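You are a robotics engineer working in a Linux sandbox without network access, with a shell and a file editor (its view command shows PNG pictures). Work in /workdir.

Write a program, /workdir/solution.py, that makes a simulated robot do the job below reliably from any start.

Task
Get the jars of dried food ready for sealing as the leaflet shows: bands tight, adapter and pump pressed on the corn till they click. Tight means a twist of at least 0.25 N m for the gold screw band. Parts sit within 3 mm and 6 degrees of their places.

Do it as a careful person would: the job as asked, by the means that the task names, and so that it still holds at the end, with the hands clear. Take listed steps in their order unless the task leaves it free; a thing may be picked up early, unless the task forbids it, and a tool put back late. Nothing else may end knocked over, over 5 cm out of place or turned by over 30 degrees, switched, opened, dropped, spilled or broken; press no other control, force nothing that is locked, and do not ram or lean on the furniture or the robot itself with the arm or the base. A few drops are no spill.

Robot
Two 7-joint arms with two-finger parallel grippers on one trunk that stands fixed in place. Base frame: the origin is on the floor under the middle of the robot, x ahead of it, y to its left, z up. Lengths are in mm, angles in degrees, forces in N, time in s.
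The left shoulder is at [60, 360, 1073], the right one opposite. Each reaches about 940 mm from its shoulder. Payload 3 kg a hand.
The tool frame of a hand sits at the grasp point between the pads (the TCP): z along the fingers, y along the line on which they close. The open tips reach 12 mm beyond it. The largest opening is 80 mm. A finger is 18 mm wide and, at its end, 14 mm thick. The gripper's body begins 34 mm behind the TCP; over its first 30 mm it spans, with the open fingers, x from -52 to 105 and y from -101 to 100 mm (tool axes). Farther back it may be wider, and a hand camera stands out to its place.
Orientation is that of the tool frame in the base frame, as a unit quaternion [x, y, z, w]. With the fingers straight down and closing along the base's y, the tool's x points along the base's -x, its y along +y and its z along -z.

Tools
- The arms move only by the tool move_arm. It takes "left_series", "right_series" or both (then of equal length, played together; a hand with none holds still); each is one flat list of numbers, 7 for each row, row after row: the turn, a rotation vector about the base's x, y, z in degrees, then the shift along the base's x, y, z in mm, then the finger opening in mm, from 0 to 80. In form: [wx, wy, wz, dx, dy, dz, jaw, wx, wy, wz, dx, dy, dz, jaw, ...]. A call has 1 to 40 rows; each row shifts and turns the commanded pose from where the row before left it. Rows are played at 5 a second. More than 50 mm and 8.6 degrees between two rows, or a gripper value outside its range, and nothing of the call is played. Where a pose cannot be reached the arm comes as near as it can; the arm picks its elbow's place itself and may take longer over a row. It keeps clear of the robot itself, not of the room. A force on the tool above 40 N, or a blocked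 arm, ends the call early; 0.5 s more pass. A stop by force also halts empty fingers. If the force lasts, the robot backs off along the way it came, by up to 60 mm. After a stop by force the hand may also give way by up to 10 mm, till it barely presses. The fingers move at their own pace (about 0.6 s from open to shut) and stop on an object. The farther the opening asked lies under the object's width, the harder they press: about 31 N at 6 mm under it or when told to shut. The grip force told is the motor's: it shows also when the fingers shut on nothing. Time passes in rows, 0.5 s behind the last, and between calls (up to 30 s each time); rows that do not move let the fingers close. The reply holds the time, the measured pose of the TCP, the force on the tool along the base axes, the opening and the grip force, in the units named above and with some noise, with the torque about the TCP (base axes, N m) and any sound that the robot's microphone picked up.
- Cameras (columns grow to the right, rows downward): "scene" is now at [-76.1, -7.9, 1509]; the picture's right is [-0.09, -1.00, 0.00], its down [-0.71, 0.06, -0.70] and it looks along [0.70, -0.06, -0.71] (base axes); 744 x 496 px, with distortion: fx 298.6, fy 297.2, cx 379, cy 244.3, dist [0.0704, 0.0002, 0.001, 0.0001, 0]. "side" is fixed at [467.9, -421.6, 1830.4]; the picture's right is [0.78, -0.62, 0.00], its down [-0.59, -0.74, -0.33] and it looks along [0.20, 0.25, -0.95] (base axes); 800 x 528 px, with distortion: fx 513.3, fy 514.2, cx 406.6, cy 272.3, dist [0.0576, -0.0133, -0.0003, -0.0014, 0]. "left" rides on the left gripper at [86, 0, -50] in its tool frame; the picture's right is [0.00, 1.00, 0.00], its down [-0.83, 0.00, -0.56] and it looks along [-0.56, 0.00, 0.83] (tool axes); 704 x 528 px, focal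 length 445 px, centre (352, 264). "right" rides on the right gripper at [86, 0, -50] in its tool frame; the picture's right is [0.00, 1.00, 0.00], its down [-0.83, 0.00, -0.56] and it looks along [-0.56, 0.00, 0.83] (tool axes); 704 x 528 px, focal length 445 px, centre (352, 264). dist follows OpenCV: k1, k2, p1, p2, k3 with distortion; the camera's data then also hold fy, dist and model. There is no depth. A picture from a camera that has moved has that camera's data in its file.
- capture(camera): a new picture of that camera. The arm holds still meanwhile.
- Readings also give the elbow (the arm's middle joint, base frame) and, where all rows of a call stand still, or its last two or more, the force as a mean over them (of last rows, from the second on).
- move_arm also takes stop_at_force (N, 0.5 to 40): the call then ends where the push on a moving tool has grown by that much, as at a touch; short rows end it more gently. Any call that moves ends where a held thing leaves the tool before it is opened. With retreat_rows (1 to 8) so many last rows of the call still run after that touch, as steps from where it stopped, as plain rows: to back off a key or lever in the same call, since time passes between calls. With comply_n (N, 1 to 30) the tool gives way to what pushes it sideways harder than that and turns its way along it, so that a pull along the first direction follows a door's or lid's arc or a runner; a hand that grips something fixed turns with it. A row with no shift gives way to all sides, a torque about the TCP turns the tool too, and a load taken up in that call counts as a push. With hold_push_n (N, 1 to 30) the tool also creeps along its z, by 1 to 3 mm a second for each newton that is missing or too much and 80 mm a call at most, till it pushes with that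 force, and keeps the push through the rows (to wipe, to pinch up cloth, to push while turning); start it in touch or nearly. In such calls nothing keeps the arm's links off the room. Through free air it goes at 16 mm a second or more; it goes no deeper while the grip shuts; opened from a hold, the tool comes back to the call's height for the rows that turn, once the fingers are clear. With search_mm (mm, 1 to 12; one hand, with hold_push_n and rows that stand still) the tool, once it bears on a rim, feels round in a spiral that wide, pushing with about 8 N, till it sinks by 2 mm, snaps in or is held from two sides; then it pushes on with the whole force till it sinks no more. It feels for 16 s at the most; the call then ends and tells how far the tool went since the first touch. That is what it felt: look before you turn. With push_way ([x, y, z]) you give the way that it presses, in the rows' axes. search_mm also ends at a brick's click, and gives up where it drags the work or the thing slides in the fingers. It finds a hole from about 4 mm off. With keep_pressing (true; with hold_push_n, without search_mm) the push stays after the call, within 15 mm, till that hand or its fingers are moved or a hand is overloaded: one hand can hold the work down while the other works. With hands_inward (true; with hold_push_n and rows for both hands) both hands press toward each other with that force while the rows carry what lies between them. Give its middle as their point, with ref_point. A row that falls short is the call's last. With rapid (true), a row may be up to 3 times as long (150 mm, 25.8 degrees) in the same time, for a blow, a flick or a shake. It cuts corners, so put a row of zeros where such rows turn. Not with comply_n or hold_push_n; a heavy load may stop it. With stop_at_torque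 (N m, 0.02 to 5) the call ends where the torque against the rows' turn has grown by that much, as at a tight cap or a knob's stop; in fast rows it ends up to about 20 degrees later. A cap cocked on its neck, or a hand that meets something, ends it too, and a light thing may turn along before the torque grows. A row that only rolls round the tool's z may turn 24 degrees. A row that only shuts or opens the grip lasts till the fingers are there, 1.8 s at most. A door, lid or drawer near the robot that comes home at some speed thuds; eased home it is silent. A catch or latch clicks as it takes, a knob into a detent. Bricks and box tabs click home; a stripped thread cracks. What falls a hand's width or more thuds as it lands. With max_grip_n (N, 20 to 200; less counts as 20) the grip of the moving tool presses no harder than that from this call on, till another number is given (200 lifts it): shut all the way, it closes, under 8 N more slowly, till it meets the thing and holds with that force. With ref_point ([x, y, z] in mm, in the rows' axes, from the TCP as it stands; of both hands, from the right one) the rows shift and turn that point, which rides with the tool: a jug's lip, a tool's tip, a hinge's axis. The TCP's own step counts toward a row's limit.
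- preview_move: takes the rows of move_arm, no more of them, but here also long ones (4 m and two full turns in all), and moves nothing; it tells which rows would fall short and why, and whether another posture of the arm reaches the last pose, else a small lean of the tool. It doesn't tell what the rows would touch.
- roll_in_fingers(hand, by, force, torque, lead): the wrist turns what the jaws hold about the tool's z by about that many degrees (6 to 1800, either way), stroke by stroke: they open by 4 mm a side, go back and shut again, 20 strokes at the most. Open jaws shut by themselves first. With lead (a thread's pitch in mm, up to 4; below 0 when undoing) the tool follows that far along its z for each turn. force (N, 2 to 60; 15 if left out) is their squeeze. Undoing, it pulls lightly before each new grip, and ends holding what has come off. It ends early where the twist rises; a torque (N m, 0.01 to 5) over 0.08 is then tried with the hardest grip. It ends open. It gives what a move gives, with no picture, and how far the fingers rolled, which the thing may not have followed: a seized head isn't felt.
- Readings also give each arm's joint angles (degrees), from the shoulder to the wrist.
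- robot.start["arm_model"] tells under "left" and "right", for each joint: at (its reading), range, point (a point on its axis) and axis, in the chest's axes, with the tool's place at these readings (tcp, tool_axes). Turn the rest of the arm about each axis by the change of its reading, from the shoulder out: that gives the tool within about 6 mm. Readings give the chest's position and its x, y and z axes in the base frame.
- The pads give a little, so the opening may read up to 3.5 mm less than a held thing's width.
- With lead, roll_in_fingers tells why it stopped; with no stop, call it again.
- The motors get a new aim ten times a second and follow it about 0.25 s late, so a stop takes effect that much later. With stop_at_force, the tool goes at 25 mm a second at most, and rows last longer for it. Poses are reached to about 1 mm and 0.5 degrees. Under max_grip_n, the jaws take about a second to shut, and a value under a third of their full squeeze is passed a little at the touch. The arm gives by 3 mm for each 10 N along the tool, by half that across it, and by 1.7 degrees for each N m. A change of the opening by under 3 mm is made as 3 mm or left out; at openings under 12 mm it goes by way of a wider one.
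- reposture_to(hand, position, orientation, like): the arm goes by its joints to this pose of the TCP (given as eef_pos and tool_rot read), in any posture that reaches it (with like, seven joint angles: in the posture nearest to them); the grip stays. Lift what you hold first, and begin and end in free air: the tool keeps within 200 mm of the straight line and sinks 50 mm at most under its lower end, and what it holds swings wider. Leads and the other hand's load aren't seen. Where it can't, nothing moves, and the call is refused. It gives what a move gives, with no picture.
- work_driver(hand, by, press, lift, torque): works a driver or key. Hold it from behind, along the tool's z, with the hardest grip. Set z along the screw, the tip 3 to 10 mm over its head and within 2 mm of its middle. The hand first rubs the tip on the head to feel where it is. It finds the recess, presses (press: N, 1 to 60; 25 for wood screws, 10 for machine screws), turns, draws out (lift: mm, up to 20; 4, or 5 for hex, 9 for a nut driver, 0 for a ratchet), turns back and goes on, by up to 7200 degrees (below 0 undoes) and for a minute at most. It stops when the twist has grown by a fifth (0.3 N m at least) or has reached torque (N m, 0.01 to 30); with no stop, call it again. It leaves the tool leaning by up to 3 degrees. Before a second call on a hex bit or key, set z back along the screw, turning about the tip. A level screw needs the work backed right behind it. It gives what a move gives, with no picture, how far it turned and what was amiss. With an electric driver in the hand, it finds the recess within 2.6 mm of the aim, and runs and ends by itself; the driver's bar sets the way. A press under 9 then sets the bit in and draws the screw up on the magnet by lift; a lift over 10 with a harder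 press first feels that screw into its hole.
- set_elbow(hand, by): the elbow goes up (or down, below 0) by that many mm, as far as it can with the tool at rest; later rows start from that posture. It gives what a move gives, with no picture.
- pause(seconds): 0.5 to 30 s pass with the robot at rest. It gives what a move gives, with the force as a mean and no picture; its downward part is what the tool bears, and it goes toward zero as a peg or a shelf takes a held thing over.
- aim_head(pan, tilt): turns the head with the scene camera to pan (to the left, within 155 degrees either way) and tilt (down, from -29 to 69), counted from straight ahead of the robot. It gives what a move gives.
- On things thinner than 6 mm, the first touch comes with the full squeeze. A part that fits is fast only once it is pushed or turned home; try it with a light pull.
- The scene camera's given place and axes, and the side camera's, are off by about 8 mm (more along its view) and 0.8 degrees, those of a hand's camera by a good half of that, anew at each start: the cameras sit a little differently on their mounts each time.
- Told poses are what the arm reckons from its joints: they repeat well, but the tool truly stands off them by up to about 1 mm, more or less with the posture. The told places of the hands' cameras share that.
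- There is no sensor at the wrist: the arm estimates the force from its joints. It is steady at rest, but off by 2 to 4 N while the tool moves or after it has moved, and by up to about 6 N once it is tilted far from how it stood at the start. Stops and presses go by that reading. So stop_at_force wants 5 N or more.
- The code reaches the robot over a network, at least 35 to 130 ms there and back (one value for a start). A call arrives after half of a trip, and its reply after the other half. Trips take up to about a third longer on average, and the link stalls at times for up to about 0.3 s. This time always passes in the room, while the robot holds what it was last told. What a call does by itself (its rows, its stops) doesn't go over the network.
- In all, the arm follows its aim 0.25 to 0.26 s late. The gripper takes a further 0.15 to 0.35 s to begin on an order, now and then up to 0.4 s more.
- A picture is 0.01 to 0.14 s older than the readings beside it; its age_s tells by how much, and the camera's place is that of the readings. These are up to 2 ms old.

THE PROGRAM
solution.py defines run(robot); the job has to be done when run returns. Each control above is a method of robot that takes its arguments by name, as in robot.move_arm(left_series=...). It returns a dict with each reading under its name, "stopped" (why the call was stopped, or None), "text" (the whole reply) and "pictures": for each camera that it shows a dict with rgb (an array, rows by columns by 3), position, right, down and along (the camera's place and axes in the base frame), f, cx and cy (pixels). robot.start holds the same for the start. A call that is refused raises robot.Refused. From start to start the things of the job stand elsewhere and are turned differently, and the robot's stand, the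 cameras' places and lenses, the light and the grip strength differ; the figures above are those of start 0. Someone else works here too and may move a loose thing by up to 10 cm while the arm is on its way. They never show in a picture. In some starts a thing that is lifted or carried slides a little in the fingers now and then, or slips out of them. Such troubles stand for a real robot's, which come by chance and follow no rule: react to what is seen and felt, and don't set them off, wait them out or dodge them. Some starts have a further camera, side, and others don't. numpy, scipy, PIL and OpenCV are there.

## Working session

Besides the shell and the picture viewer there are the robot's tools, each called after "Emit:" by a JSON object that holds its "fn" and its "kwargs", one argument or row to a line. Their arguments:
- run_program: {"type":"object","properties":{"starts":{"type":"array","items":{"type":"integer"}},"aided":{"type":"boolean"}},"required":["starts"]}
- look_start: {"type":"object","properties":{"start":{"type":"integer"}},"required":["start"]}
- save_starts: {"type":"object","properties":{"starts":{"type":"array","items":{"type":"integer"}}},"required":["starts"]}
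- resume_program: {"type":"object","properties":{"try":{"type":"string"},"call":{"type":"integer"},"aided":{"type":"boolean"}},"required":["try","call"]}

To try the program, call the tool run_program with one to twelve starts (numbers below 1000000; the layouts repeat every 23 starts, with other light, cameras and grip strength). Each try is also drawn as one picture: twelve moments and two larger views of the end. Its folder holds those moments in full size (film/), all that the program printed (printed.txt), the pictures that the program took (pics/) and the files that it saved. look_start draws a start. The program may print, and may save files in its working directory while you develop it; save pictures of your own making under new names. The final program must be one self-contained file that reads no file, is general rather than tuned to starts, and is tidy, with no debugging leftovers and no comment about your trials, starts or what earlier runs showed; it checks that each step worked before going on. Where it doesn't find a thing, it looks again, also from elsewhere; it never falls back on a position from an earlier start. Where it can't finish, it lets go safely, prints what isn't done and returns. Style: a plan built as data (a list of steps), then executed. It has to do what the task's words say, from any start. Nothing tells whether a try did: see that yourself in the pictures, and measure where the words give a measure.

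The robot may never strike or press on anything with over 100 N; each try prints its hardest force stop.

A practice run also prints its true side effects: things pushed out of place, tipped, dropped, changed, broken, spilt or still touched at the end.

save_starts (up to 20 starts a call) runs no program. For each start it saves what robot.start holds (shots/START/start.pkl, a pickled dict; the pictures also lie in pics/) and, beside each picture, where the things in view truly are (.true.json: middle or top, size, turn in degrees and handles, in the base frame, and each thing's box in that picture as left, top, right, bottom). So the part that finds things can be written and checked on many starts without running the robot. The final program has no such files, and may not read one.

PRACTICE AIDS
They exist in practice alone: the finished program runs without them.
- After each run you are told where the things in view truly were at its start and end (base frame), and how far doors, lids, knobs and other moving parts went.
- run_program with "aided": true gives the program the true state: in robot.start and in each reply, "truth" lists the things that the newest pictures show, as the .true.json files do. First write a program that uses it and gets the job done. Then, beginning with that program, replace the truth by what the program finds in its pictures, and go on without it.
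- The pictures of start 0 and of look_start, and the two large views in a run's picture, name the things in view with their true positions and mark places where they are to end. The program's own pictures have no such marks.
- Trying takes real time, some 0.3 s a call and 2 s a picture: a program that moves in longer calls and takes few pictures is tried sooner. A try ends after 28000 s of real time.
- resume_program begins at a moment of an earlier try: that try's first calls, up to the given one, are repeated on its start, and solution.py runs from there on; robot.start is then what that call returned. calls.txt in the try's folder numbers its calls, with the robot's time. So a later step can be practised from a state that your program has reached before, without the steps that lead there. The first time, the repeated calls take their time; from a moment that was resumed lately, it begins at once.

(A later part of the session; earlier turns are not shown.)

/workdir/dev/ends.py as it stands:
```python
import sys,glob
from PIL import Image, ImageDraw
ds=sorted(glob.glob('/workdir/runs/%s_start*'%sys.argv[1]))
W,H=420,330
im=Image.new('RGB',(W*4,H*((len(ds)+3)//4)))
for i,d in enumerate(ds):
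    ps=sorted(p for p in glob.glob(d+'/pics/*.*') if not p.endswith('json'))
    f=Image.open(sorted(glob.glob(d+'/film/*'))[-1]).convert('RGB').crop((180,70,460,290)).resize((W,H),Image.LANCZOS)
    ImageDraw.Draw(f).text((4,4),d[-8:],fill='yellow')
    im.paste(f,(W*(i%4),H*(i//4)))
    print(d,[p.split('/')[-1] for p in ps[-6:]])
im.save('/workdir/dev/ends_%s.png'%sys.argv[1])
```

Emit:
{"fn": "run_program", "kwargs": {
  "starts": [147,148,149,150,151,152,153,154,155,156,157,158]
}}

```text
start 147: the program ran to its end; ended at 956 s after 502 calls; force stops 0; side effects: none; picture: runs/093_start147/film.png
truly, at the start (base frame, mm): jar holder middle [729.0, 35.0, 758.0], turned -100.0 degrees; jar of dried corn middle [604.0, 238.0, 793.0], turned -89.0 degrees; oxygen absorber middle [596.0, 462.0, 752.0], turned 77.0 degrees; gold jar lid middle [574.0, -177.0, 758.0], turned -88.0 degrees; jar of dried peas middle [614.0, 339.0, 793.0], turned -98.0 degrees; oxygen absorber middle [665.0, 428.0, 752.0], turned 136.0 degrees; gold jar lid middle [577.0, -277.0, 758.0], turned -88.0 degrees; jar of dried carrots middle [708.0, 240.0, 793.0], turned -89.0 degrees; oxygen absorber middle [737.0, 475.0, 752.0], turned 97.0 degrees; gold jar lid middle [678.0, -173.0, 758.0], turned -88.0 degrees; jar of dried beets middle [705.0, 340.0, 793.0], turned -89.0 degrees; oxygen absorber middle [829.0, 431.0, 752.0], turned 153.0 degrees; gold jar lid middle [681.0, -273.0, 758.0], turned -88.0 degrees; gold screw band middle [581.0, -377.0, 753.0], turned -88.0 degrees; gold screw band middle [685.0, -373.0, 753.0], turned -88.0 degrees; gold screw band middle [783.0, -310.0, 753.0], turned -46.0 degrees
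truly, at the end (base frame, mm): jar holder middle [639.0, 35.0, 758.0], turned -100.0 degrees; jar of dried corn middle [576.0, -12.0, 808.0], turned -128.0 degrees; oxygen absorber middle [578.0, -14.0, 835.0], turned 108.0 degrees; gold jar lid middle [689.0, -31.0, 857.0], turned 113.0 degrees; jar of dried peas middle [597.0, 101.0, 808.0], turned -152.0 degrees; oxygen absorber middle [596.0, 101.0, 835.0], turned 90.0 degrees; gold jar lid middle [576.0, -12.0, 857.0], turned -88.0 degrees; jar of dried carrots middle [708.0, 80.0, 808.0], turned -102.0 degrees; oxygen absorber middle [688.0, -31.0, 835.0], turned 59.0 degrees; gold jar lid middle [709.0, 80.0, 857.0], turned -21.0 degrees; jar of dried beets middle [688.0, -31.0, 808.0], turned -166.0 degrees; oxygen absorber middle [708.0, 80.0, 835.0], turned 114.0 degrees; gold jar lid middle [597.0, 101.0, 857.0], turned -38.0 degrees; gold screw band middle [688.0, -31.0, 852.0], turned -161.0 degrees; gold screw band middle [708.0, 80.0, 852.0], turned -17.0 degrees; gold screw band middle [597.0, 101.0, 852.0], turned 102.0 degrees
screw a band on the peas: the band does not go down to its seat
screw a band on the carrots: the fingers met something on their way in
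The jars are ready for sealing.

start 148: the program ran to its end; ended at 763 s after 386 calls; force stops 0; side effects: none; picture: runs/093_start148/film.png
truly, at the start (base frame, mm): jar holder middle [765.0, -158.0, 758.0], turned -89.0 degrees; jar of dried corn middle [643.0, 39.0, 793.0], turned -88.0 degrees; oxygen absorber middle [594.0, 263.0, 752.0], turned -60.0 degrees; gold jar lid middle [634.0, -361.0, 758.0], turned -93.0 degrees; jar of dried peas middle [639.0, 139.0, 793.0], turned -88.0 degrees; oxygen absorber middle [694.0, 247.0, 752.0], turned -88.0 degrees; gold jar lid middle [629.0, -461.0, 758.0], turned -93.0 degrees; jar of dried carrots middle [747.0, 44.0, 793.0], turned -88.0 degrees; oxygen absorber middle [781.0, 276.0, 752.0], turned -103.0 degrees; gold jar lid middle [738.0, -366.0, 758.0], turned -93.0 degrees; jar of dried beets middle [743.0, 144.0, 793.0], turned -88.0 degrees; oxygen absorber middle [869.0, 187.0, 752.0], turned -59.0 degrees; gold jar lid middle [733.0, -466.0, 758.0], turned -93.0 degrees; gold screw band middle [624.0, -560.0, 753.0], turned -93.0 degrees; gold screw band middle [728.0, -566.0, 753.0], turned -93.0 degrees; gold screw band middle [832.0, -571.0, 753.0], turned -93.0 degrees
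truly, at the end (base frame, mm): jar holder middle [648.0, -144.0, 758.0], turned -90.0 degrees; jar of dried corn middle [592.0, -201.0, 808.0], turned -77.0 degrees; oxygen absorber middle [708.0, -202.0, 835.0], turned 154.0 degrees; gold jar lid middle [707.0, -202.0, 857.0], turned -118.0 degrees; jar of dried peas middle [595.0, -86.0, 808.0], turned -151.0 degrees; oxygen absorber middle [595.0, -86.0, 835.0], turned -82.0 degrees; gold jar lid middle [592.0, -201.0, 857.0], turned -73.0 degrees; jar of dried carrots middle [709.0, -88.0, 808.0], turned 175.0 degrees; oxygen absorber middle [591.0, -200.0, 835.0], turned -142.0 degrees; gold jar lid middle [709.0, -88.0, 857.0], turned -171.0 degrees; jar of dried beets middle [707.0, -202.0, 808.0], turned 86.0 degrees; oxygen absorber middle [709.0, -88.0, 835.0], turned -177.0 degrees; gold jar lid middle [595.0, -86.0, 857.0], turned -107.0 degrees; gold screw band middle [709.0, -88.0, 852.0], turned -34.0 degrees; gold screw band middle [595.0, -86.0, 852.0], turned -42.0 degrees; gold screw band middle [707.0, -202.0, 852.0], turned -43.0 degrees
The jars are ready for sealing.

start 149: the program ran to its end; ended at 781 s after 412 calls; force stops 0; side effects: none; picture: runs/093_start149/film.png
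truly, at the start (base frame, mm): jar holder middle [685.0, -70.0, 758.0], turned -84.0 degrees; jar of dried corn middle [591.0, 135.0, 793.0], turned -90.0 degrees; oxygen absorber middle [559.0, 356.0, 752.0], turned 108.0 degrees; gold jar lid middle [602.0, -279.0, 758.0], turned -89.0 degrees; jar of dried peas middle [591.0, 235.0, 793.0], turned -90.0 degrees; oxygen absorber middle [620.0, 361.0, 752.0], turned 87.0 degrees; gold jar lid middle [604.0, -379.0, 758.0], turned -89.0 degrees; jar of dried carrots middle [695.0, 135.0, 793.0], turned -90.0 degrees; oxygen absorber middle [762.0, 343.0, 752.0], turned -163.0 degrees; gold jar lid middle [706.0, -276.0, 758.0], turned -89.0 degrees; jar of dried beets middle [695.0, 235.0, 793.0], turned -90.0 degrees; oxygen absorber middle [812.0, 273.0, 752.0], turned -8.0 degrees; gold jar lid middle [708.0, -376.0, 758.0], turned -89.0 degrees; gold screw band middle [607.0, -479.0, 753.0], turned -89.0 degrees; gold screw band middle [711.0, -476.0, 753.0], turned -89.0 degrees; gold screw band middle [815.0, -474.0, 753.0], turned -89.0 degrees
truly, at the end (base frame, mm): jar holder middle [685.0, -70.0, 758.0], turned -84.0 degrees; jar of dried corn middle [636.0, -132.0, 808.0], turned -140.0 degrees; oxygen absorber middle [750.0, -120.0, 835.0], turned -106.0 degrees; gold jar lid middle [751.0, -121.0, 857.0], turned -141.0 degrees; jar of dried peas middle [626.0, -18.0, 808.0], turned -173.0 degrees; oxygen absorber middle [739.0, -7.0, 835.0], turned 115.0 degrees; gold jar lid middle [740.0, -8.0, 857.0], turned -92.0 degrees; jar of dried carrots middle [740.0, -8.0, 808.0], turned 166.0 degrees; oxygen absorber middle [636.0, -132.0, 835.0], turned -167.0 degrees; gold jar lid middle [636.0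, -132.0, 857.0], turned -109.0 degrees; jar of dried beets middle [751.0, -121.0, 808.0], turned 67.0 degrees; oxygen absorber middle [626.0, -18.0, 835.0], turned -125.0 degrees; gold jar lid middle [626.0, -18.0, 857.0], turned -142.0 degrees; gold screw band middle [751.0, -121.0, 852.0], turned 43.0 degrees; gold screw band middle [626.0, -18.0, 852.0], turned -66.0 degrees; gold screw band middle [740.0, -8.0, 852.0], turned 163.0 degrees
The jars are ready for sealing.

start 150: the program ran to its end; ended at 975 s after 487 calls; force stops 0; side effects: none; picture: runs/093_start150/film.png
truly, at the start (base frame, mm): jar holder middle [757.0, -74.0, 758.0], turned -177.0 degrees; jar of dried corn middle [592.0, 140.0, 793.0], turned -91.0 degrees; oxygen absorber middle [568.0, 320.0, 752.0], turned -123.0 degrees; gold jar lid middle [593.0, -268.0, 758.0], turned -91.0 degrees; jar of dried peas middle [594.0, 240.0, 793.0], turned -91.0 degrees; oxygen absorber middle [654.0, 344.0, 752.0], turned -91.0 degrees; gold jar lid middle [590.0, -368.0, 758.0], turned -91.0 degrees; jar of dried carrots middle [696.0, 138.0, 793.0], turned -91.0 degrees; oxygen absorber middle [716.0, 359.0, 752.0], turned -13.0 degrees; gold jar lid middle [697.0, -271.0, 758.0], turned -91.0 degrees; jar of dried beets middle [698.0, 238.0, 793.0], turned -91.0 degrees; oxygen absorber middle [784.0, 254.0, 752.0], turned -96.0 degrees; gold jar lid middle [694.0, -371.0, 758.0], turned -91.0 degrees; gold screw band middle [588.0, -468.0, 753.0], turned -91.0 degrees; gold screw band middle [692.0, -471.0, 753.0], turned -91.0 degrees; gold screw band middle [808.0, -396.0, 753.0], turned -20.0 degrees
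truly, at the end (base frame, mm): jar holder middle [705.0, -64.0, 758.0], turned -178.0 degrees; jar of dried corn middle [646.0, -10.0, 808.0], turned -110.0 degrees; oxygen absorber middle [647.0, -11.0, 835.0], turned -163.0 degrees; gold jar lid middle [650.0, -125.0, 857.0], turned 175.0 degrees; jar of dried peas middle [762.0, -8.0, 808.0], turned 155.0 degrees; oxygen absorber middle [763.0, -124.0, 835.0], turned 115.0 degrees; gold jar lid middle [646.0, -11.0, 857.0], turned -70.0 degrees; jar of dried carrots middle [763.0, -123.0, 808.0], turned -105.0 degrees; oxygen absorber middle [649.0, -125.0, 835.0], turned 1.0 degrees; gold jar lid middle [764.0, -122.0, 857.0], turned 153.0 degrees; jar of dried beets middle [650.0, -125.0, 808.0], turned 172.0 degrees; oxygen absorber middle [761.0, -9.0, 835.0], turned -113.0 degrees; gold jar lid middle [762.0, -8.0, 857.0], turned -30.0 degrees; gold screw band middle [650.0, -125.0, 852.0], turned -31.0 degrees; gold screw band middle [762.0, -8.0, 852.0], turned 47.0 degrees; gold screw band middle [763.0, -123.0, 852.0], turned 90.0 degrees
The jars are ready for sealing.

start 151: the program ran to its end; ended at 848 s after 427 calls; force stops 0; side effects: none; picture: runs/093_start151/film.png
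truly, at the start (base frame, mm): jar holder middle [817.0, -123.0, 758.0], turned -90.0 degrees; jar of dried corn middle [641.0, 85.0, 793.0], turned -90.0 degrees; oxygen absorber middle [605.0, 307.0, 752.0], turned -130.0 degrees; gold jar lid middle [636.0, -309.0, 758.0], turned -92.0 degrees; jar of dried peas middle [641.0, 185.0, 793.0], turned -90.0 degrees; oxygen absorber middle [703.0, 263.0, 752.0], turned -11.0 degrees; gold jar lid middle [632.0, -409.0, 758.0], turned -92.0 degrees; jar of dried carrots middle [745.0, 85.0, 793.0], turned -90.0 degrees; oxygen absorber middle [771.0, 263.0, 752.0], turned 20.0 degrees; gold jar lid middle [740.0, -313.0, 758.0], turned -92.0 degrees; jar of dried beets middle [745.0, 185.0, 793.0], turned -90.0 degrees; oxygen absorber middle [858.0, 220.0, 752.0], turned -162.0 degrees; gold jar lid middle [736.0, -413.0, 758.0], turned -92.0 degrees; gold screw band middle [628.0, -509.0, 753.0], turned -92.0 degrees; gold screw band middle [727.0, -502.0, 753.0], turned 74.0 degrees; gold screw band middle [836.0, -517.0, 753.0], turned -92.0 degrees
truly, at the end (base frame, mm): jar holder middle [685.0, -96.0, 758.0], turned -90.0 degrees; jar of dried corn middle [630.0, -154.0, 808.0], turned -161.0 degrees; oxygen absorber middle [745.0, -153.0, 835.0], turned 12.0 degrees; gold jar lid middle [745.0, -153.0, 857.0], turned -146.0 degrees; jar of dried peas middle [632.0, -38.0, 808.0], turned -155.0 degrees; oxygen absorber middle [629.0, -153.0, 835.0], turned 9.0 degrees; gold jar lid middle [630.0, -154.0, 857.0], turned -72.0 degrees; jar of dried carrots middle [746.0, -40.0, 808.0], turned 164.0 degrees; oxygen absorber middle [633.0, -40.0, 835.0], turned -34.0 degrees; gold jar lid middle [746.0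, -40.0, 857.0], turned -138.0 degrees; jar of dried beets middle [745.0, -153.0, 808.0], turned 58.0 degrees; oxygen absorber middle [743.0, -42.0, 835.0], turned 166.0 degrees; gold jar lid middle [632.0, -38.0, 857.0], turned -127.0 degrees; gold screw band middle [746.0, -40.0, 852.0], turned -34.0 degrees; gold screw band middle [632.0, -38.0, 852.0], turned 107.0 degrees; gold screw band middle [745.0, -153.0, 852.0], turned -60.0 degrees
The jars are ready for sealing.

start 152: the program ran to its end; ended at 857 s after 452 calls; force stops 0; side effects: none; picture: runs/093_start152/film.png
truly, at the start (base frame, mm): jar holder middle [740.0, -66.0, 758.0], turned -176.0 degrees; jar of dried corn middle [604.0, 143.0, 793.0], turned -91.0 degrees; oxygen absorber middle [587.0, 333.0, 752.0], turned -173.0 degrees; gold jar lid middle [595.0, -266.0, 758.0], turned -89.0 degrees; jar of dried peas middle [605.0, 243.0, 793.0], turned -91.0 degrees; oxygen absorber middle [665.0, 366.0, 752.0], turned -67.0 degrees; gold jar lid middle [596.0, -366.0, 758.0], turned -89.0 degrees; jar of dried carrots middle [708.0, 142.0, 793.0], turned -91.0 degrees; oxygen absorber middle [736.0, 346.0, 752.0], turned -91.0 degrees; gold jar lid middle [699.0, -265.0, 758.0], turned -89.0 degrees; jar of dried beets middle [709.0, 242.0, 793.0], turned -91.0 degrees; oxygen absorber middle [815.0, 285.0, 752.0], turned -127.0 degrees; gold jar lid middle [700.0, -365.0, 758.0], turned -89.0 degrees; gold screw band middle [598.0, -466.0, 753.0], turned -89.0 degrees; gold screw band middle [702.0, -465.0, 753.0], turned -89.0 degrees; gold screw band middle [826.0, -410.0, 753.0], turned 58.0 degrees
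truly, at the end (base frame, mm): jar holder middle [706.0, -62.0, 758.0], turned -177.0 degrees; jar of dried corn middle [645.0, -12.0, 808.0], turned -110.0 degrees; oxygen absorber middle [644.0, -12.0, 835.0], turned 168.0 degrees; gold jar lid middle [652.0, -125.0, 857.0], turned -114.0 degrees; jar of dried peas middle [760.0, -6.0, 808.0], turned 128.0 degrees; gold jar lid middle [645.0, -12.0, 857.0], turned -72.0 degrees; jar of dried carrots middle [767.0, -119.0, 808.0], turned 20.0 degrees; oxygen absorber middle [759.0, -5.0, 835.0], turned -111.0 degrees; gold jar lid middle [767.0, -119.0, 857.0], turned 150.0 degrees; jar of dried beets middle [652.0, -125.0, 808.0], turned 168.0 degrees; oxygen absorber middle [652.0, -126.0, 835.0], turned -172.0 degrees; gold jar lid middle [760.0, -5.0, 857.0], turned -50.0 degrees; gold screw band middle [652.0, -125.0, 852.0], turned -29.0 degrees; gold screw band middle [767.0, -119.0, 852.0], turned -125.0 degrees; gold screw band middle [760.0, -6.0, 852.0], turned -134.0 degrees; teal jar adapter middle [645.0, -12.0, 866.0], turned -104.0 degrees
The jars are ready for sealing.

start 153: the program ran to its end; ended at 903 s after 433 calls; force stops 0; side effects: none; picture: runs/093_start153/film.png
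truly, at the start (base frame, mm): jar holder middle [740.0, -67.0, 758.0], turned -94.0 degrees; jar of dried corn middle [591.0, 135.0, 793.0], turned -90.0 degrees; oxygen absorber middle [580.0, 340.0, 752.0], turned -90.0 degrees; gold jar lid middle [598.0, -262.0, 758.0], turned -92.0 degrees; jar of dried peas middle [569.0, 263.0, 793.0], turned -105.0 degrees; oxygen absorber middle [656.0, 366.0, 752.0], turned -149.0 degrees; gold jar lid middle [595.0, -362.0, 758.0], turned -92.0 degrees; jar of dried carrots middle [695.0, 135.0, 793.0], turned -90.0 degrees; oxygen absorber middle [756.0, 356.0, 752.0], turned -39.0 degrees; gold jar lid middle [702.0, -266.0, 758.0], turned -92.0 degrees; jar of dried beets middle [694.0, 274.0, 793.0], turned 170.0 degrees; oxygen absorber middle [821.0, 334.0, 752.0], turned -172.0 degrees; gold jar lid middle [699.0, -366.0, 758.0], turned -92.0 degrees; gold screw band middle [591.0, -462.0, 753.0], turned -92.0 degrees; gold screw band middle [695.0, -465.0, 753.0], turned -92.0 degrees; gold screw band middle [817.0, -395.0, 753.0], turned 66.0 degrees
truly, at the end (base frame, mm): jar holder middle [700.0, -67.0, 758.0], turned -94.0 degrees; jar of dried corn middle [641.0, -120.0, 808.0], turned -140.0 degrees; oxygen absorber middle [763.0, -15.0, 835.0], turned -38.0 degrees; gold jar lid middle [755.0, -129.0, 857.0], turned -128.0 degrees; jar of dried peas middle [650.0, -6.0, 808.0], turned -167.0 degrees; oxygen absorber middle [754.0, -128.0, 835.0], turned 65.0 degrees; gold jar lid middle [641.0, -120.0, 857.0], turned -82.0 degrees; jar of dried carrots middle [763.0, -15.0, 808.0], turned 152.0 degrees; oxygen absorber middle [650.0, -6.0, 835.0], turned -31.0 degrees; gold jar lid middle [763.0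, -16.0, 857.0], turned -90.0 degrees; jar of dried beets middle [755.0, -129.0, 808.0], turned -15.0 degrees; oxygen absorber middle [640.0, -120.0, 835.0], turned 138.0 degrees; gold jar lid middle [650.0, -6.0, 857.0], turned -122.0 degrees; gold screw band middle [755.0, -129.0, 852.0], turned -43.0 degrees; gold screw band middle [650.0, -6.0, 852.0], turned -51.0 degrees; gold screw band middle [763.0, -15.0, 852.0], turned -87.0 degrees
stand the peas in the holder: the peas slipped out of the fingers
The jars are ready for sealing.

start 154: the program ran to its end; ended at 824 s after 401 calls; force stops 0; side effects: none; picture: runs/093_start154/film.png
truly, at the start (base frame, mm): jar holder middle [775.0, -177.0, 758.0], turned -95.0 degrees; jar of dried corn middle [654.0, 38.0, 793.0], turned -86.0 degrees; oxygen absorber middle [622.0, 210.0, 752.0], turned -28.0 degrees; gold jar lid middle [641.0, -375.0, 758.0], turned -90.0 degrees; jar of dried peas middle [647.0, 138.0, 793.0], turned -86.0 degrees; oxygen absorber middle [664.0, 271.0, 752.0], turned -173.0 degrees; gold jar lid middle [641.0, -475.0, 758.0], turned -90.0 degrees; jar of dried carrots middle [757.0, 45.0, 793.0], turned -86.0 degrees; oxygen absorber middle [768.0, 251.0, 752.0], turned -86.0 degrees; gold jar lid middle [745.0, -375.0, 758.0], turned -90.0 degrees; jar of dried beets middle [754.0, 174.0, 793.0], turned 180.0 degrees; oxygen absorber middle [864.0, 259.0, 752.0], turned 154.0 degrees; gold jar lid middle [745.0, -475.0, 758.0], turned -90.0 degrees; gold screw band middle [641.0, -575.0, 753.0], turned -90.0 degrees; gold screw band middle [745.0, -575.0, 753.0], turned -90.0 degrees; gold screw band middle [835.0, -523.0, 753.0], turned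 -170.0 degrees
truly, at the end (base frame, mm): jar holder middle [645.0, -153.0, 758.0], turned -96.0 degrees; jar of dried corn middle [585.0, -205.0, 808.0], turned -86.0 degrees; oxygen absorber middle [585.0, -205.0, 835.0], turned -87.0 degrees; gold jar lid middle [698.0, -217.0, 857.0], turned 179.0 degrees; jar of dried peas middle [599.0, -91.0, 808.0], turned -82.0 degrees; gold jar lid middle [585.0, -205.0, 857.0], turned -80.0 degrees; jar of dried carrots middle [712.0, -104.0, 808.0], turned 165.0 degrees; oxygen absorber middle [600.0, -91.0, 835.0], turned -83.0 degrees; gold jar lid middle [712.0, -104.0, 857.0], turned 148.0 degrees; jar of dried beets middle [698.0, -217.0, 808.0], turned -61.0 degrees; oxygen absorber middle [710.0, -105.0, 835.0], turned 86.0 degrees; gold jar lid middle [599.0, -91.0, 857.0], turned -109.0 degrees; gold screw band middle [698.0, -217.0, 852.0], turned -95.0 degrees; gold screw band middle [599.0, -91.0, 852.0], turned -51.0 degrees; gold screw band middle [712.0, -104.0, 852.0], turned -125.0 degrees; teal jar adapter middle [585.0, -206.0, 866.0], turned 37.0 degrees
The jars are ready for sealing.

start 155: the program ran to its end; ended at 1022 s after 477 calls; force stops 0; side effects: none; picture: runs/093_start155/film.png
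truly, at the start (base frame, mm): jar holder middle [620.0, -68.0, 758.0], turned -176.0 degrees; jar of dried corn middle [591.0, 135.0, 793.0], turned -90.0 degrees; oxygen absorber middle [576.0, 312.0, 752.0], turned 160.0 degrees; gold jar lid middle [602.0, -277.0, 758.0], turned -87.0 degrees; jar of dried peas middle [605.0, 229.0, 793.0], turned -6.0 degrees; oxygen absorber middle [634.0, 317.0, 752.0], turned 99.0 degrees; gold jar lid middle [608.0, -377.0, 758.0], turned -87.0 degrees; jar of dried carrots middle [695.0, 135.0, 793.0], turned -90.0 degrees; oxygen absorber middle [776.0, 281.0, 752.0], turned -176.0 degrees; gold jar lid middle [706.0, -271.0, 758.0], turned -87.0 degrees; jar of dried beets middle [695.0, 235.0, 793.0], turned -90.0 degrees; oxygen absorber middle [837.0, 338.0, 752.0], turned -155.0 degrees; gold jar lid middle [711.0, -371.0, 758.0], turned -87.0 degrees; gold screw band middle [613.0, -476.0, 753.0], turned -87.0 degrees; gold screw band middle [717.0, -470.0, 753.0], turned -87.0 degrees; gold screw band middle [826.0, -384.0, 753.0], turned -132.0 degrees
truly, at the end (base frame, mm): jar holder middle [620.0, -68.0, 758.0], turned -176.0 degrees; jar of dried corn middle [558.0, -18.0, 808.0], turned -109.0 degrees; oxygen absorber middle [558.0, -17.0, 835.0], turned 121.0 degrees; gold jar lid middle [567.0, -132.0, 857.0], turned 173.0 degrees; jar of dried peas middle [674.0, -11.0, 808.0], turned 45.0 degrees; oxygen absorber middle [680.0, -124.0, 835.0], turned -11.0 degrees; gold jar lid middle [558.0, -18.0, 857.0], turned -76.0 degrees; jar of dried carrots middle [681.0, -124.0, 808.0], turned 59.0 degrees; oxygen absorber middle [675.0, -11.0, 835.0], turned -141.0 degrees; gold jar lid middle [681.0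, -124.0, 857.0], turned 152.0 degrees; jar of dried beets middle [567.0, -132.0, 808.0], turned 178.0 degrees; oxygen absorber middle [567.0, -131.0, 835.0], turned 54.0 degrees; gold jar lid middle [674.0, -11.0, 857.0], turned -107.0 degrees; gold screw band middle [681.0, -124.0, 852.0], turned 49.0 degrees; gold screw band middle [674.0, -11.0, 852.0], turned -30.0 degrees; gold screw band middle [567.0, -132.0, 852.0], turned 10.0 degrees
The jars are ready for sealing.

start 156: the program ran to its end; ended at 1178 s after 545 calls; force stops 0; side effects: none; picture: runs/093_start156/film.png
truly, at the start (base frame, mm): jar holder middle [767.0, -92.0, 758.0], turned -90.0 degrees; jar of dried corn middle [664.0, 116.0, 793.0], turned -78.0 degrees; oxygen absorber middle [618.0, 330.0, 752.0], turned 168.0 degrees; gold jar lid middle [641.0, -275.0, 758.0], turned -90.0 degrees; jar of dried peas middle [631.0, 209.0, 793.0], turned -166.0 degrees; oxygen absorber middle [679.0, 329.0, 752.0], turned -78.0 degrees; gold jar lid middle [641.0, -375.0, 758.0], turned -90.0 degrees; jar of dried carrots middle [766.0, 137.0, 793.0], turned -78.0 degrees; oxygen absorber middle [752.0, 367.0, 752.0], turned -23.0 degrees; gold jar lid middle [745.0, -275.0, 758.0], turned -90.0 degrees; jar of dried beets middle [745.0, 235.0, 793.0], turned -78.0 degrees; oxygen absorber middle [832.0, 301.0, 752.0], turned -67.0 degrees; gold jar lid middle [745.0, -375.0, 758.0], turned -90.0 degrees; gold screw band middle [641.0, -475.0, 753.0], turned -90.0 degrees; gold screw band middle [745.0, -475.0, 753.0], turned -90.0 degrees; gold screw band middle [840.0, -426.0, 753.0], turned 173.0 degrees
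truly, at the end (base frame, mm): jar holder middle [693.0, -83.0, 758.0], turned -90.0 degrees; jar of dried corn middle [639.0, -140.0, 808.0], turned -59.0 degrees; oxygen absorber middle [755.0, -27.0, 835.0], turned -175.0 degrees; gold jar lid middle [753.0, -140.0, 857.0], turned 165.0 degrees; jar of dried peas middle [640.0, -25.0, 808.0], turned 136.0 degrees; oxygen absorber middle [639.0, -140.0, 835.0], turned -78.0 degrees; gold jar lid middle [639.0, -140.0, 857.0], turned -70.0 degrees; jar of dried carrots middle [755.0, -27.0, 808.0], turned 170.0 degrees; oxygen absorber middle [752.0, -144.0, 835.0], turned 94.0 degrees; gold jar lid middle [755.0, -27.0, 857.0], turned -104.0 degrees; jar of dried beets middle [753.0, -140.0, 808.0], turned 18.0 degrees; oxygen absorber middle [642.0, -28.0, 835.0], turned -104.0 degrees; gold jar lid middle [640.0, -26.0, 857.0], turned -98.0 degrees; gold screw band middle [753.0, -140.0, 852.0], turned -110.0 degrees; gold screw band middle [755.0, -27.0, 852.0], turned 43.0 degrees; gold screw band middle [640.0, -25.0, 852.0], turned -100.0 degrees
The jars are ready for sealing.

start 157: the program ran to its end; ended at 1493 s after 781 calls; force stops 0; side effects: none; picture: runs/093_start157/film.png
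truly, at the start (base frame, mm): jar holder middle [730.0, -70.0, 758.0], turned -80.0 degrees; jar of dried corn middle [641.0, 135.0, 793.0], turned -90.0 degrees; oxygen absorber middle [612.0, 317.0, 752.0], turned -34.0 degrees; gold jar lid middle [641.0, -275.0, 758.0], turned -90.0 degrees; jar of dried peas middle [641.0, 235.0, 793.0], turned -90.0 degrees; oxygen absorber middle [700.0, 340.0, 752.0], turned -90.0 degrees; gold jar lid middle [641.0, -375.0, 758.0], turned -90.0 degrees; jar of dried carrots middle [756.0, 131.0, 793.0], turned -112.0 degrees; oxygen absorber middle [822.0, 316.0, 752.0], turned -121.0 degrees; gold jar lid middle [745.0, -275.0, 758.0], turned -90.0 degrees; jar of dried beets middle [745.0, 235.0, 793.0], turned -90.0 degrees; oxygen absorber middle [889.0, 319.0, 752.0], turned 79.0 degrees; gold jar lid middle [745.0, -375.0, 758.0], turned -90.0 degrees; gold screw band middle [641.0, -475.0, 753.0], turned -90.0 degrees; gold screw band middle [745.0, -475.0, 753.0], turned -90.0 degrees; gold screw band middle [848.0, -460.0, 753.0], turned 5.0 degrees
truly, at the end (base frame, mm): jar holder middle [708.0, -67.0, 758.0], turned -80.0 degrees; jar of dried corn middle [663.0, -133.0, 808.0], turned 81.0 degrees; oxygen absorber middle [757.0, -1.0, 835.0], turned -97.0 degrees; gold jar lid middle [777.0, -114.0, 857.0], turned -101.0 degrees; jar of dried peas middle [645.0, -18.0, 808.0], turned -143.0 degrees; oxygen absorber middle [645.0, -18.0, 835.0], turned -159.0 degrees; gold jar lid middle [663.0, -132.0, 857.0], turned -60.0 degrees; jar of dried carrots middle [757.0, -1.0, 808.0], turned 146.0 degrees; oxygen absorber middle [663.0, -132.0, 835.0], turned 160.0 degrees; gold jar lid middle [757.0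, -1.0, 857.0], turned -42.0 degrees; jar of dried beets middle [776.0, -114.0, 808.0], turned 96.0 degrees; oxygen absorber middle [778.0, -114.0, 835.0], turned 59.0 degrees; gold jar lid middle [645.0, -18.0, 857.0], turned -101.0 degrees; gold screw band middle [757.0, -1.0, 852.0], turned 73.0 degrees; gold screw band middle [645.0, -18.0, 852.0], turned -36.0 degrees; gold screw band middle [776.0, -114.0, 852.0], turned 80.0 degrees
stand the corn in the holder: the corn is not to be seen where it was
screw a band on the peas: the band does not go down to its seat
screw a band on the peas: the band does not go down to its seat
screw a band on the peas: the band does not go down to its seat
press the adapter on the corn: the adapter did not click
press the adapter on the corn: the adapter did not click
press the adapter on the corn: the adapter did not click
The jars are ready for sealing.

start 158: the program ran to its end; ended at 1003 s after 473 calls; force stops 0; side effects: none; picture: runs/093_start158/film.png
truly, at the start (base frame, mm): jar holder middle [712.0, -120.0, 758.0], turned -7.0 degrees; jar of dried corn middle [535.0, 71.0, 793.0], turned -109.0 degrees; oxygen absorber middle [530.0, 290.0, 752.0], turned -90.0 degrees; gold jar lid middle [541.0, -325.0, 758.0], turned -90.0 degrees; jar of dried peas middle [533.0, 200.0, 793.0], turned -46.0 degrees; oxygen absorber middle [588.0, 311.0, 752.0], turned 167.0 degrees; gold jar lid middle [541.0, -425.0, 758.0], turned -90.0 degrees; jar of dried carrots middle [645.0, 85.0, 793.0], turned -90.0 degrees; oxygen absorber middle [722.0, 218.0, 752.0], turned 169.0 degrees; gold jar lid middle [645.0, -325.0, 758.0], turned -90.0 degrees; jar of dried beets middle [645.0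, 185.0, 793.0], turned -90.0 degrees; oxygen absorber middle [742.0, 301.0, 752.0], turned -116.0 degrees; gold jar lid middle [645.0, -425.0, 758.0], turned -90.0 degrees; gold screw band middle [541.0, -525.0, 753.0], turned -90.0 degrees; gold screw band middle [645.0, -525.0, 753.0], turned -90.0 degrees; gold screw band middle [746.0, -451.0, 753.0], turned -139.0 degrees
truly, at the end (base frame, mm): jar holder middle [674.0, -118.0, 758.0], turned -7.0 degrees; jar of dried corn middle [724.0, -180.0, 808.0], turned -119.0 degrees; oxygen absorber middle [625.0, -52.0, 835.0], turned -128.0 degrees; gold jar lid middle [737.0, -66.0, 857.0], turned -126.0 degrees; jar of dried peas middle [611.0, -165.0, 808.0], turned -129.0 degrees; oxygen absorber middle [737.0, -66.0, 835.0], turned -177.0 degrees; gold jar lid middle [724.0, -180.0, 857.0], turned -80.0 degrees; jar of dried carrots middle [624.0, -51.0, 808.0], turned -128.0 degrees; oxygen absorber middle [612.0, -164.0, 835.0], turned 155.0 degrees; gold jar lid middle [625.0, -52.0, 857.0], turned 161.0 degrees; jar of dried beets middle [737.0, -66.0, 808.0], turned 154.0 degrees; oxygen absorber middle [724.0, -181.0, 835.0], turned 124.0 degrees; gold jar lid middle [611.0, -165.0, 857.0], turned -112.0 degrees; gold screw band middle [737.0, -66.0, 852.0], turned -40.0 degrees; gold screw band middle [624.0, -51.0, 852.0], turned -54.0 degrees; gold screw band middle [611.0, -165.0, 852.0], turned -78.0 degrees
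The jars are ready for sealing.
```

```bash
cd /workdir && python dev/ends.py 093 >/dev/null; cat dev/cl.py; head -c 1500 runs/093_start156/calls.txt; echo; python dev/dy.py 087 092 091
```

```text
import sys,glob,json
def show(run,lo,hi):
    calls=[l.split() for l in open(f'/workdir/runs/{run}/calls.txt') if l[0].isdigit()]
    ps=sorted(glob.glob(f'/workdir/runs/{run}/pics/*t.json')); caps=[c for c in calls if c[3]=='capture']; ps=ps[len(ps)-len(caps):]
    P={c[0]:p for c,p in zip(caps,ps)}; t=0; out=''
    for c in calls:
        if lo<=int(c[0])<=hi:
            if c[3]=='capture':
                j=json.load(open(P[c[0]])); p=[j['position'][i]+150*j['along'][i] for i in range(3)]
                out+=f'\n#{c[0]} {P[c[0]].split("/")[-1][:5]} sees {p[0]:.0f},{p[1]:.0f} z{j["position"][2]:.0f}:'
            else: out+=f' {float(c[1])-t:.1f}'
        t=float(c[1])
    print(run,out)
show(sys.argv[1],int(sys.argv[2]),int(sys.argv[3]))
1 2.5 s move_arm
2 7.2 s move_arm
3 7.3 s capture
4 14.4 s move_arm
5 14.4 s capture
6 18.6 s move_arm
7 18.6 s capture
8 22.8 s move_arm
9 22.8 s capture
10 24.6 s move_arm
11 24.7 s capture
12 28.8 s move_arm
13 28.9 s capture
14 33.1 s move_arm
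15 33.1 s capture
16 38.9 s move_arm
17 44.0 s move_arm
18 44.1 s capture
19 48.3 s move_arm
20 48.3 s capture
21 52.5 s move_arm
22 52.5 s capture
23 54.1 s move_arm
24 54.2 s capture
25 58.2 s move_arm
26 58.2 s capture
27 62.5 s move_arm
28 62.5 s capture
29 73.0 s move_arm
30 73.1 s capture
31 77.1 s move_arm
32 77.1 s capture
33 81.1 s move_arm
34 81.1 s capture
35 83.1 s move_arm
36 83.2 s capture
37 96.3 s move_arm
38 100.9 s move_arm
39 100.9 s capture
40 104.9 s move_arm
41 104.9 s capture
42 108.9 s move_arm
43 108.9 s capture
44 110.9 s move_arm
45 111.0 s capture
46 125.3 s move_arm
47 125.3 s capture
48 130.6 s move_arm
49 132.4 s move_arm
50 133.4 s move_arm
51 135.5 s move_arm
52 136.8 s move_arm
53 138.2 s move_arm
54 143.6 s move_arm
55 143.6 s capture
56 149.8 s move_arm
57 152.2 s move_arm
58 152.2 s capture
59 155.9 s move_arm
60 157.7 s move_arm
61 158.7 s move_arm
62 162.1 s move_arm
63 162.1 s capture
64 163.7 s move_arm
65 165.7 s move_arm
66 167.4 s move_arm
67 168.8 s move_arm
68 168.8 s capture
69 172.3 s move_arm
70 172.4 s capture
71 176.0 s move_arm
72 177.3 s move_arm
73 178.3 s move_arm
74 181.6 s move_arm
75 181.7 s capture
76 183.3 s move_arm
77 185.6 s move_arm
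78 186.9 s move_arm
79 188.2 s move_a
adapterP20 adapterP25 9 rms 1.0 yaw>1: 0
bandP24 42 rms 1.2 yaw>1: 0 3.8,y-1,j-73:087_41#293 2.2,y0,j-54:087_136#285 2.2,y-1,j-41:091_43#227
bandP24 bandP8 6 rms 1.5 yaw>1: 0 2.8,y1,j3:091_43#430
bandP4 4 rms 2.2 yaw>1: 0 3.6,y0,j0:091_43#471
bandP8 42 rms 0.9 yaw>1: 0 2.2,y-1,j-4:092_136#351
bandT 10 rms 0.5 yaw>1: 0
none 3918 rms 0.1 yaw>1: 0
pumpP12 4 rms 0.0 yaw>1: 0
pumpP20 2 rms 0.7 yaw>1: 0
pumpP20 pumpP25 5 rms 0.9 yaw>1: 0
pumpT 4 rms 0.0 yaw>1: 0
pumpT pumpP12 6 rms 0.0 yaw>1: 0
pumpT pumpP20 1 rms 0.0 yaw>1: 0
```

View /workdir/dev/ends_093.png

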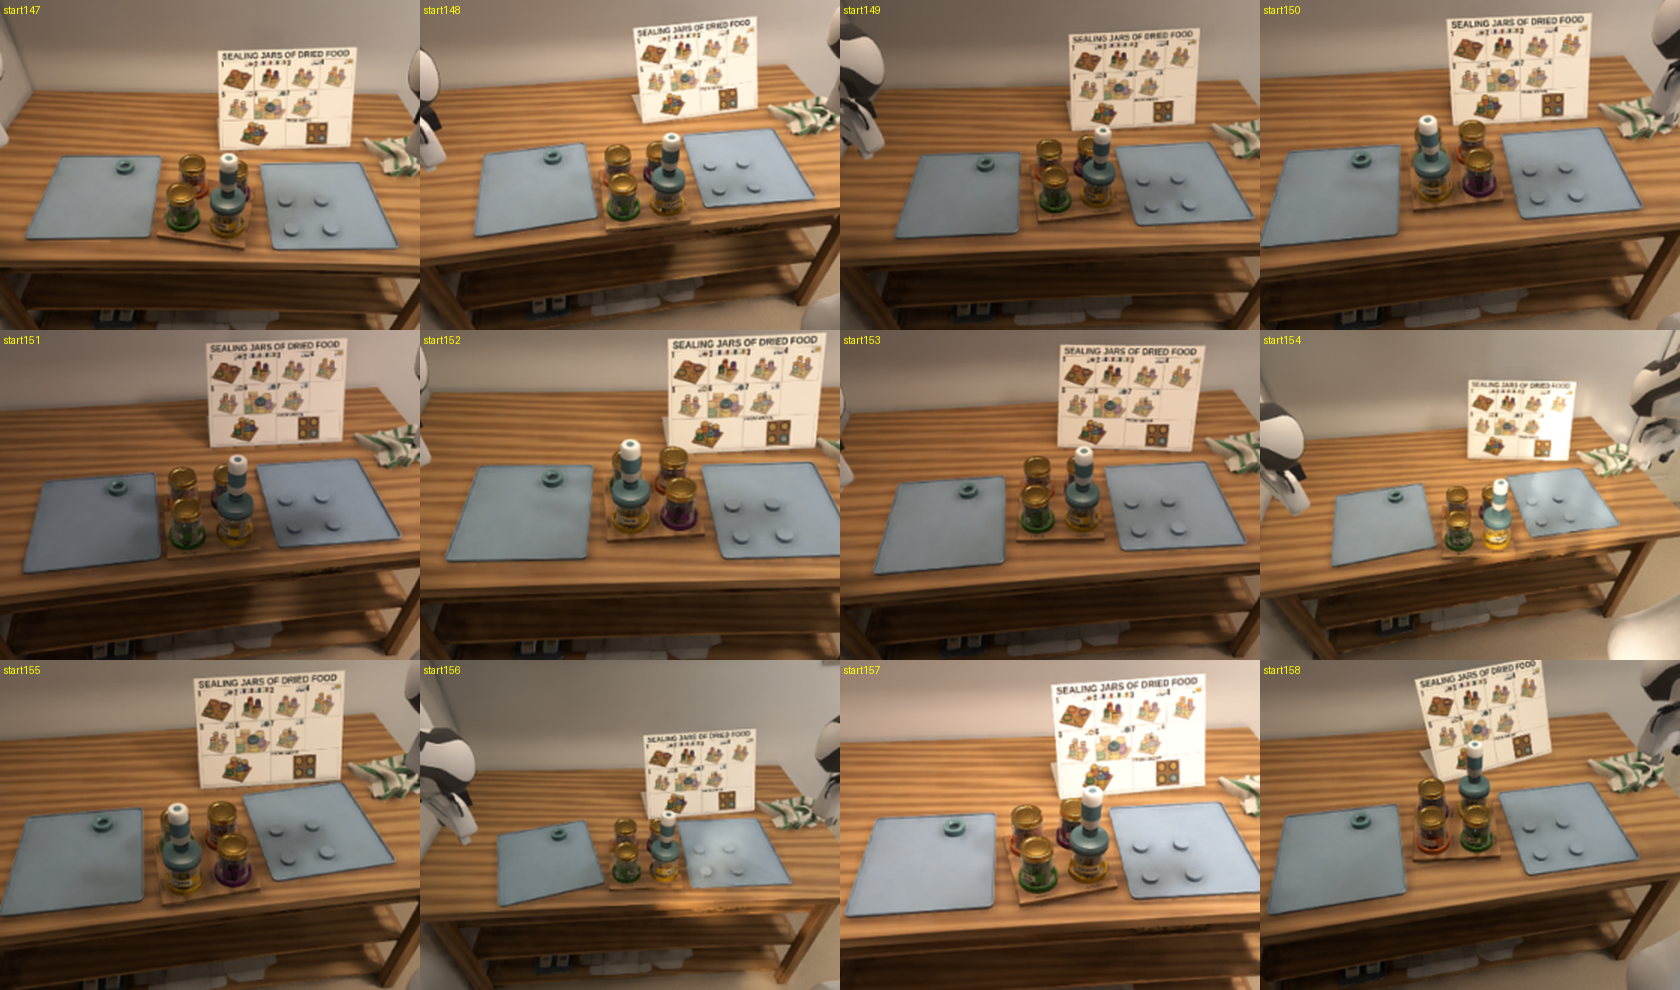

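```bash
cd /workdir && python dev/cl.py 093_start156 240 420 | cut -c1-220; python dev/cl.py 093_start151 240 400 | cut -c1-220
```

```text
093_start156  0.9 8.7 0.7 1.6 0.7 1.0 1.3
#247 285_r sees 638,-25 z971: 4.2 3.5 1.7 0.9 3.8 0.9 2.0 1.1 1.0 1.3
#258 296_r sees 639,-28 z970: 6.2
#260 299_r sees 744,-476 z875: 3.6 1.9 0.9 4.9
#265 304_r sees 743,-13 z984: 1.8 1.4 1.0 0.9
#270 309_r sees 756,-27 z918: 1.6 1.3
#273 312_r sees 755,-28 z981: 3.0 3.5 1.9 0.9 8.7 0.9 1.7 0.8 0.9 1.3
#284 324_r sees 754,-27 z970: 6.4 3.6 1.8 1.0 3.7 0.9 1.8 1.2 0.9 1.4
#295 336_r sees 756,-30 z963: 6.0
#297 338_r sees 642,-477 z875: 3.8 1.7 0.9 4.0
#302 343_r sees 766,-127 z984: 1.8 1.7 0.9 1.0 1.0 0.9
#309 350_r sees 753,-142 z918: 1.8 1.3
#312 354_r sees 753,-144 z984: 5.0 3.6 2.0 1.0 8.5 0.8 1.6 0.7 1.0 1.4
#323 365_r sees 754,-141 z969: 4.5 3.5 2.6 0.9 3.8 0.9 2.3 1.2 0.9 1.4 1.3 3.6 1.8 0.9 3.8 0.9 2.0 1.2 0.9 1.4 1.3 3.6 1.8 1.0 3.7 1.0 1.7 1.2 0.9 1.4 1.3 3.6 1.8 1.0 3.7 1.0 1.7 1.2 0.9 1.4
#364 408_r sees 752,-144 z964: 3.8
#366 410_r sees 849,-292 z910: 3.6 1.4 0.9 3.3
#371 416_r sees 656,-111 z1024: 2.1 0.9 1.4 1.3 1.9 0.9 2.2 0.9 1.2 2.1 0.9 1.8 1.2 1.3 1.4
#387 432_r sees 637,-143 z1000: 14.4 3.7 2.3 6.1 0.8 0.9 1.4 1.5 5.2
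#397 443_l sees 716,104 z1103: 4.0
#399 445_l sees 630,228 z1104: 4.0
#401 447_l sees 762,303 z1103: 2.0
#403 449_l sees 620,244 z1113: 13.6 1.3 2.8 1.3 1.4 6.4
#410 457_l sees 715,104 z1105: 4.0
#412 459_l sees 631,228 z1104: 4.1
#414 461_l sees 762,304 z1104: 2.0
#416 463_l sees 621,245 z1114: 13.0 1.4 2.7 1.4
093_start151  1.8 1.0 3.7
#243 279_r sees 750,-33 z980: 2.0 1.2 1.4 1.5
#248 285_r sees 744,-41 z982: 3.9
#250 287_r sees 634,-312 z881: 3.7 1.8 1.0 3.0
#255 292_r sees 750,-147 z980: 2.0 1.2 1.4 1.4
#260 297_r sees 744,-156 z984: 6.4
#262 300_r sees 725,-504 z874: 3.7 1.9 1.0 4.5
#267 305_r sees 640,-24 z983: 1.8 1.5 1.0 1.0
#272 310_r sees 628,-39 z917: 1.6 1.4
#275 313_r sees 628,-39 z982: 5.2 3.7 2.0 1.0 8.6 0.8 1.9 0.8 1.0 1.4
#286 325_r sees 628,-37 z970: 4.2 3.6 1.9 1.0 3.9 1.0 2.0 1.2 1.0 1.4 1.4 3.6 1.9 1.0 3.8 1.0 1.6 1.2 1.0 1.4
#307 347_r sees 628,-41 z966: 6.5
#309 350_r sees 626,-510 z874: 3.7 1.9 1.0 4.7
#314 355_r sees 757,-25 z983: 1.8 1.2
#317 358_r sees 744,-40 z918: 1.6 1.4
#320 361_r sees 744,-39 z982: 5.1 3.6 1.9 1.0 8.6 0.8 1.8 0.8 1.0 1.4
#331 373_r sees 744,-37 z971: 6.6 3.6 1.9 1.0 4.6 1.0 1.8 1.2 1.0 1.4
#342 384_r sees 745,-43 z965: 6.0
#344 387_r sees 833,-519 z876: 3.9 1.9 1.0 4.1
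#349 392_r sees 757,-139 z984: 1.9 1.2
#352 395_r sees 744,-155 z916: 1.7 1.5
#355 398_r sees 744,-155 z981: 4.8 3.6 1.9 1.0 8.6 0.8 1.8 0.8 1.0 1.4
#366 410_r sees 744,-153 z973: 4.4 3.6 1.9 1.0 3.8 1.0 1.8 1.2 1.1 1.3 1.5 3.6 1.4 1.0 3.8 1.0 2.2 1.2 1.0 1.4
#387 432_r sees 742,-156 z963: 4.8
#389 434_r sees 853,-408 z892: 3.7 1.9 1.0 3.9
#394 439_r sees 651,-116 z1008: 2.2 1.0 1.4 1.3 1.7 1.0
```

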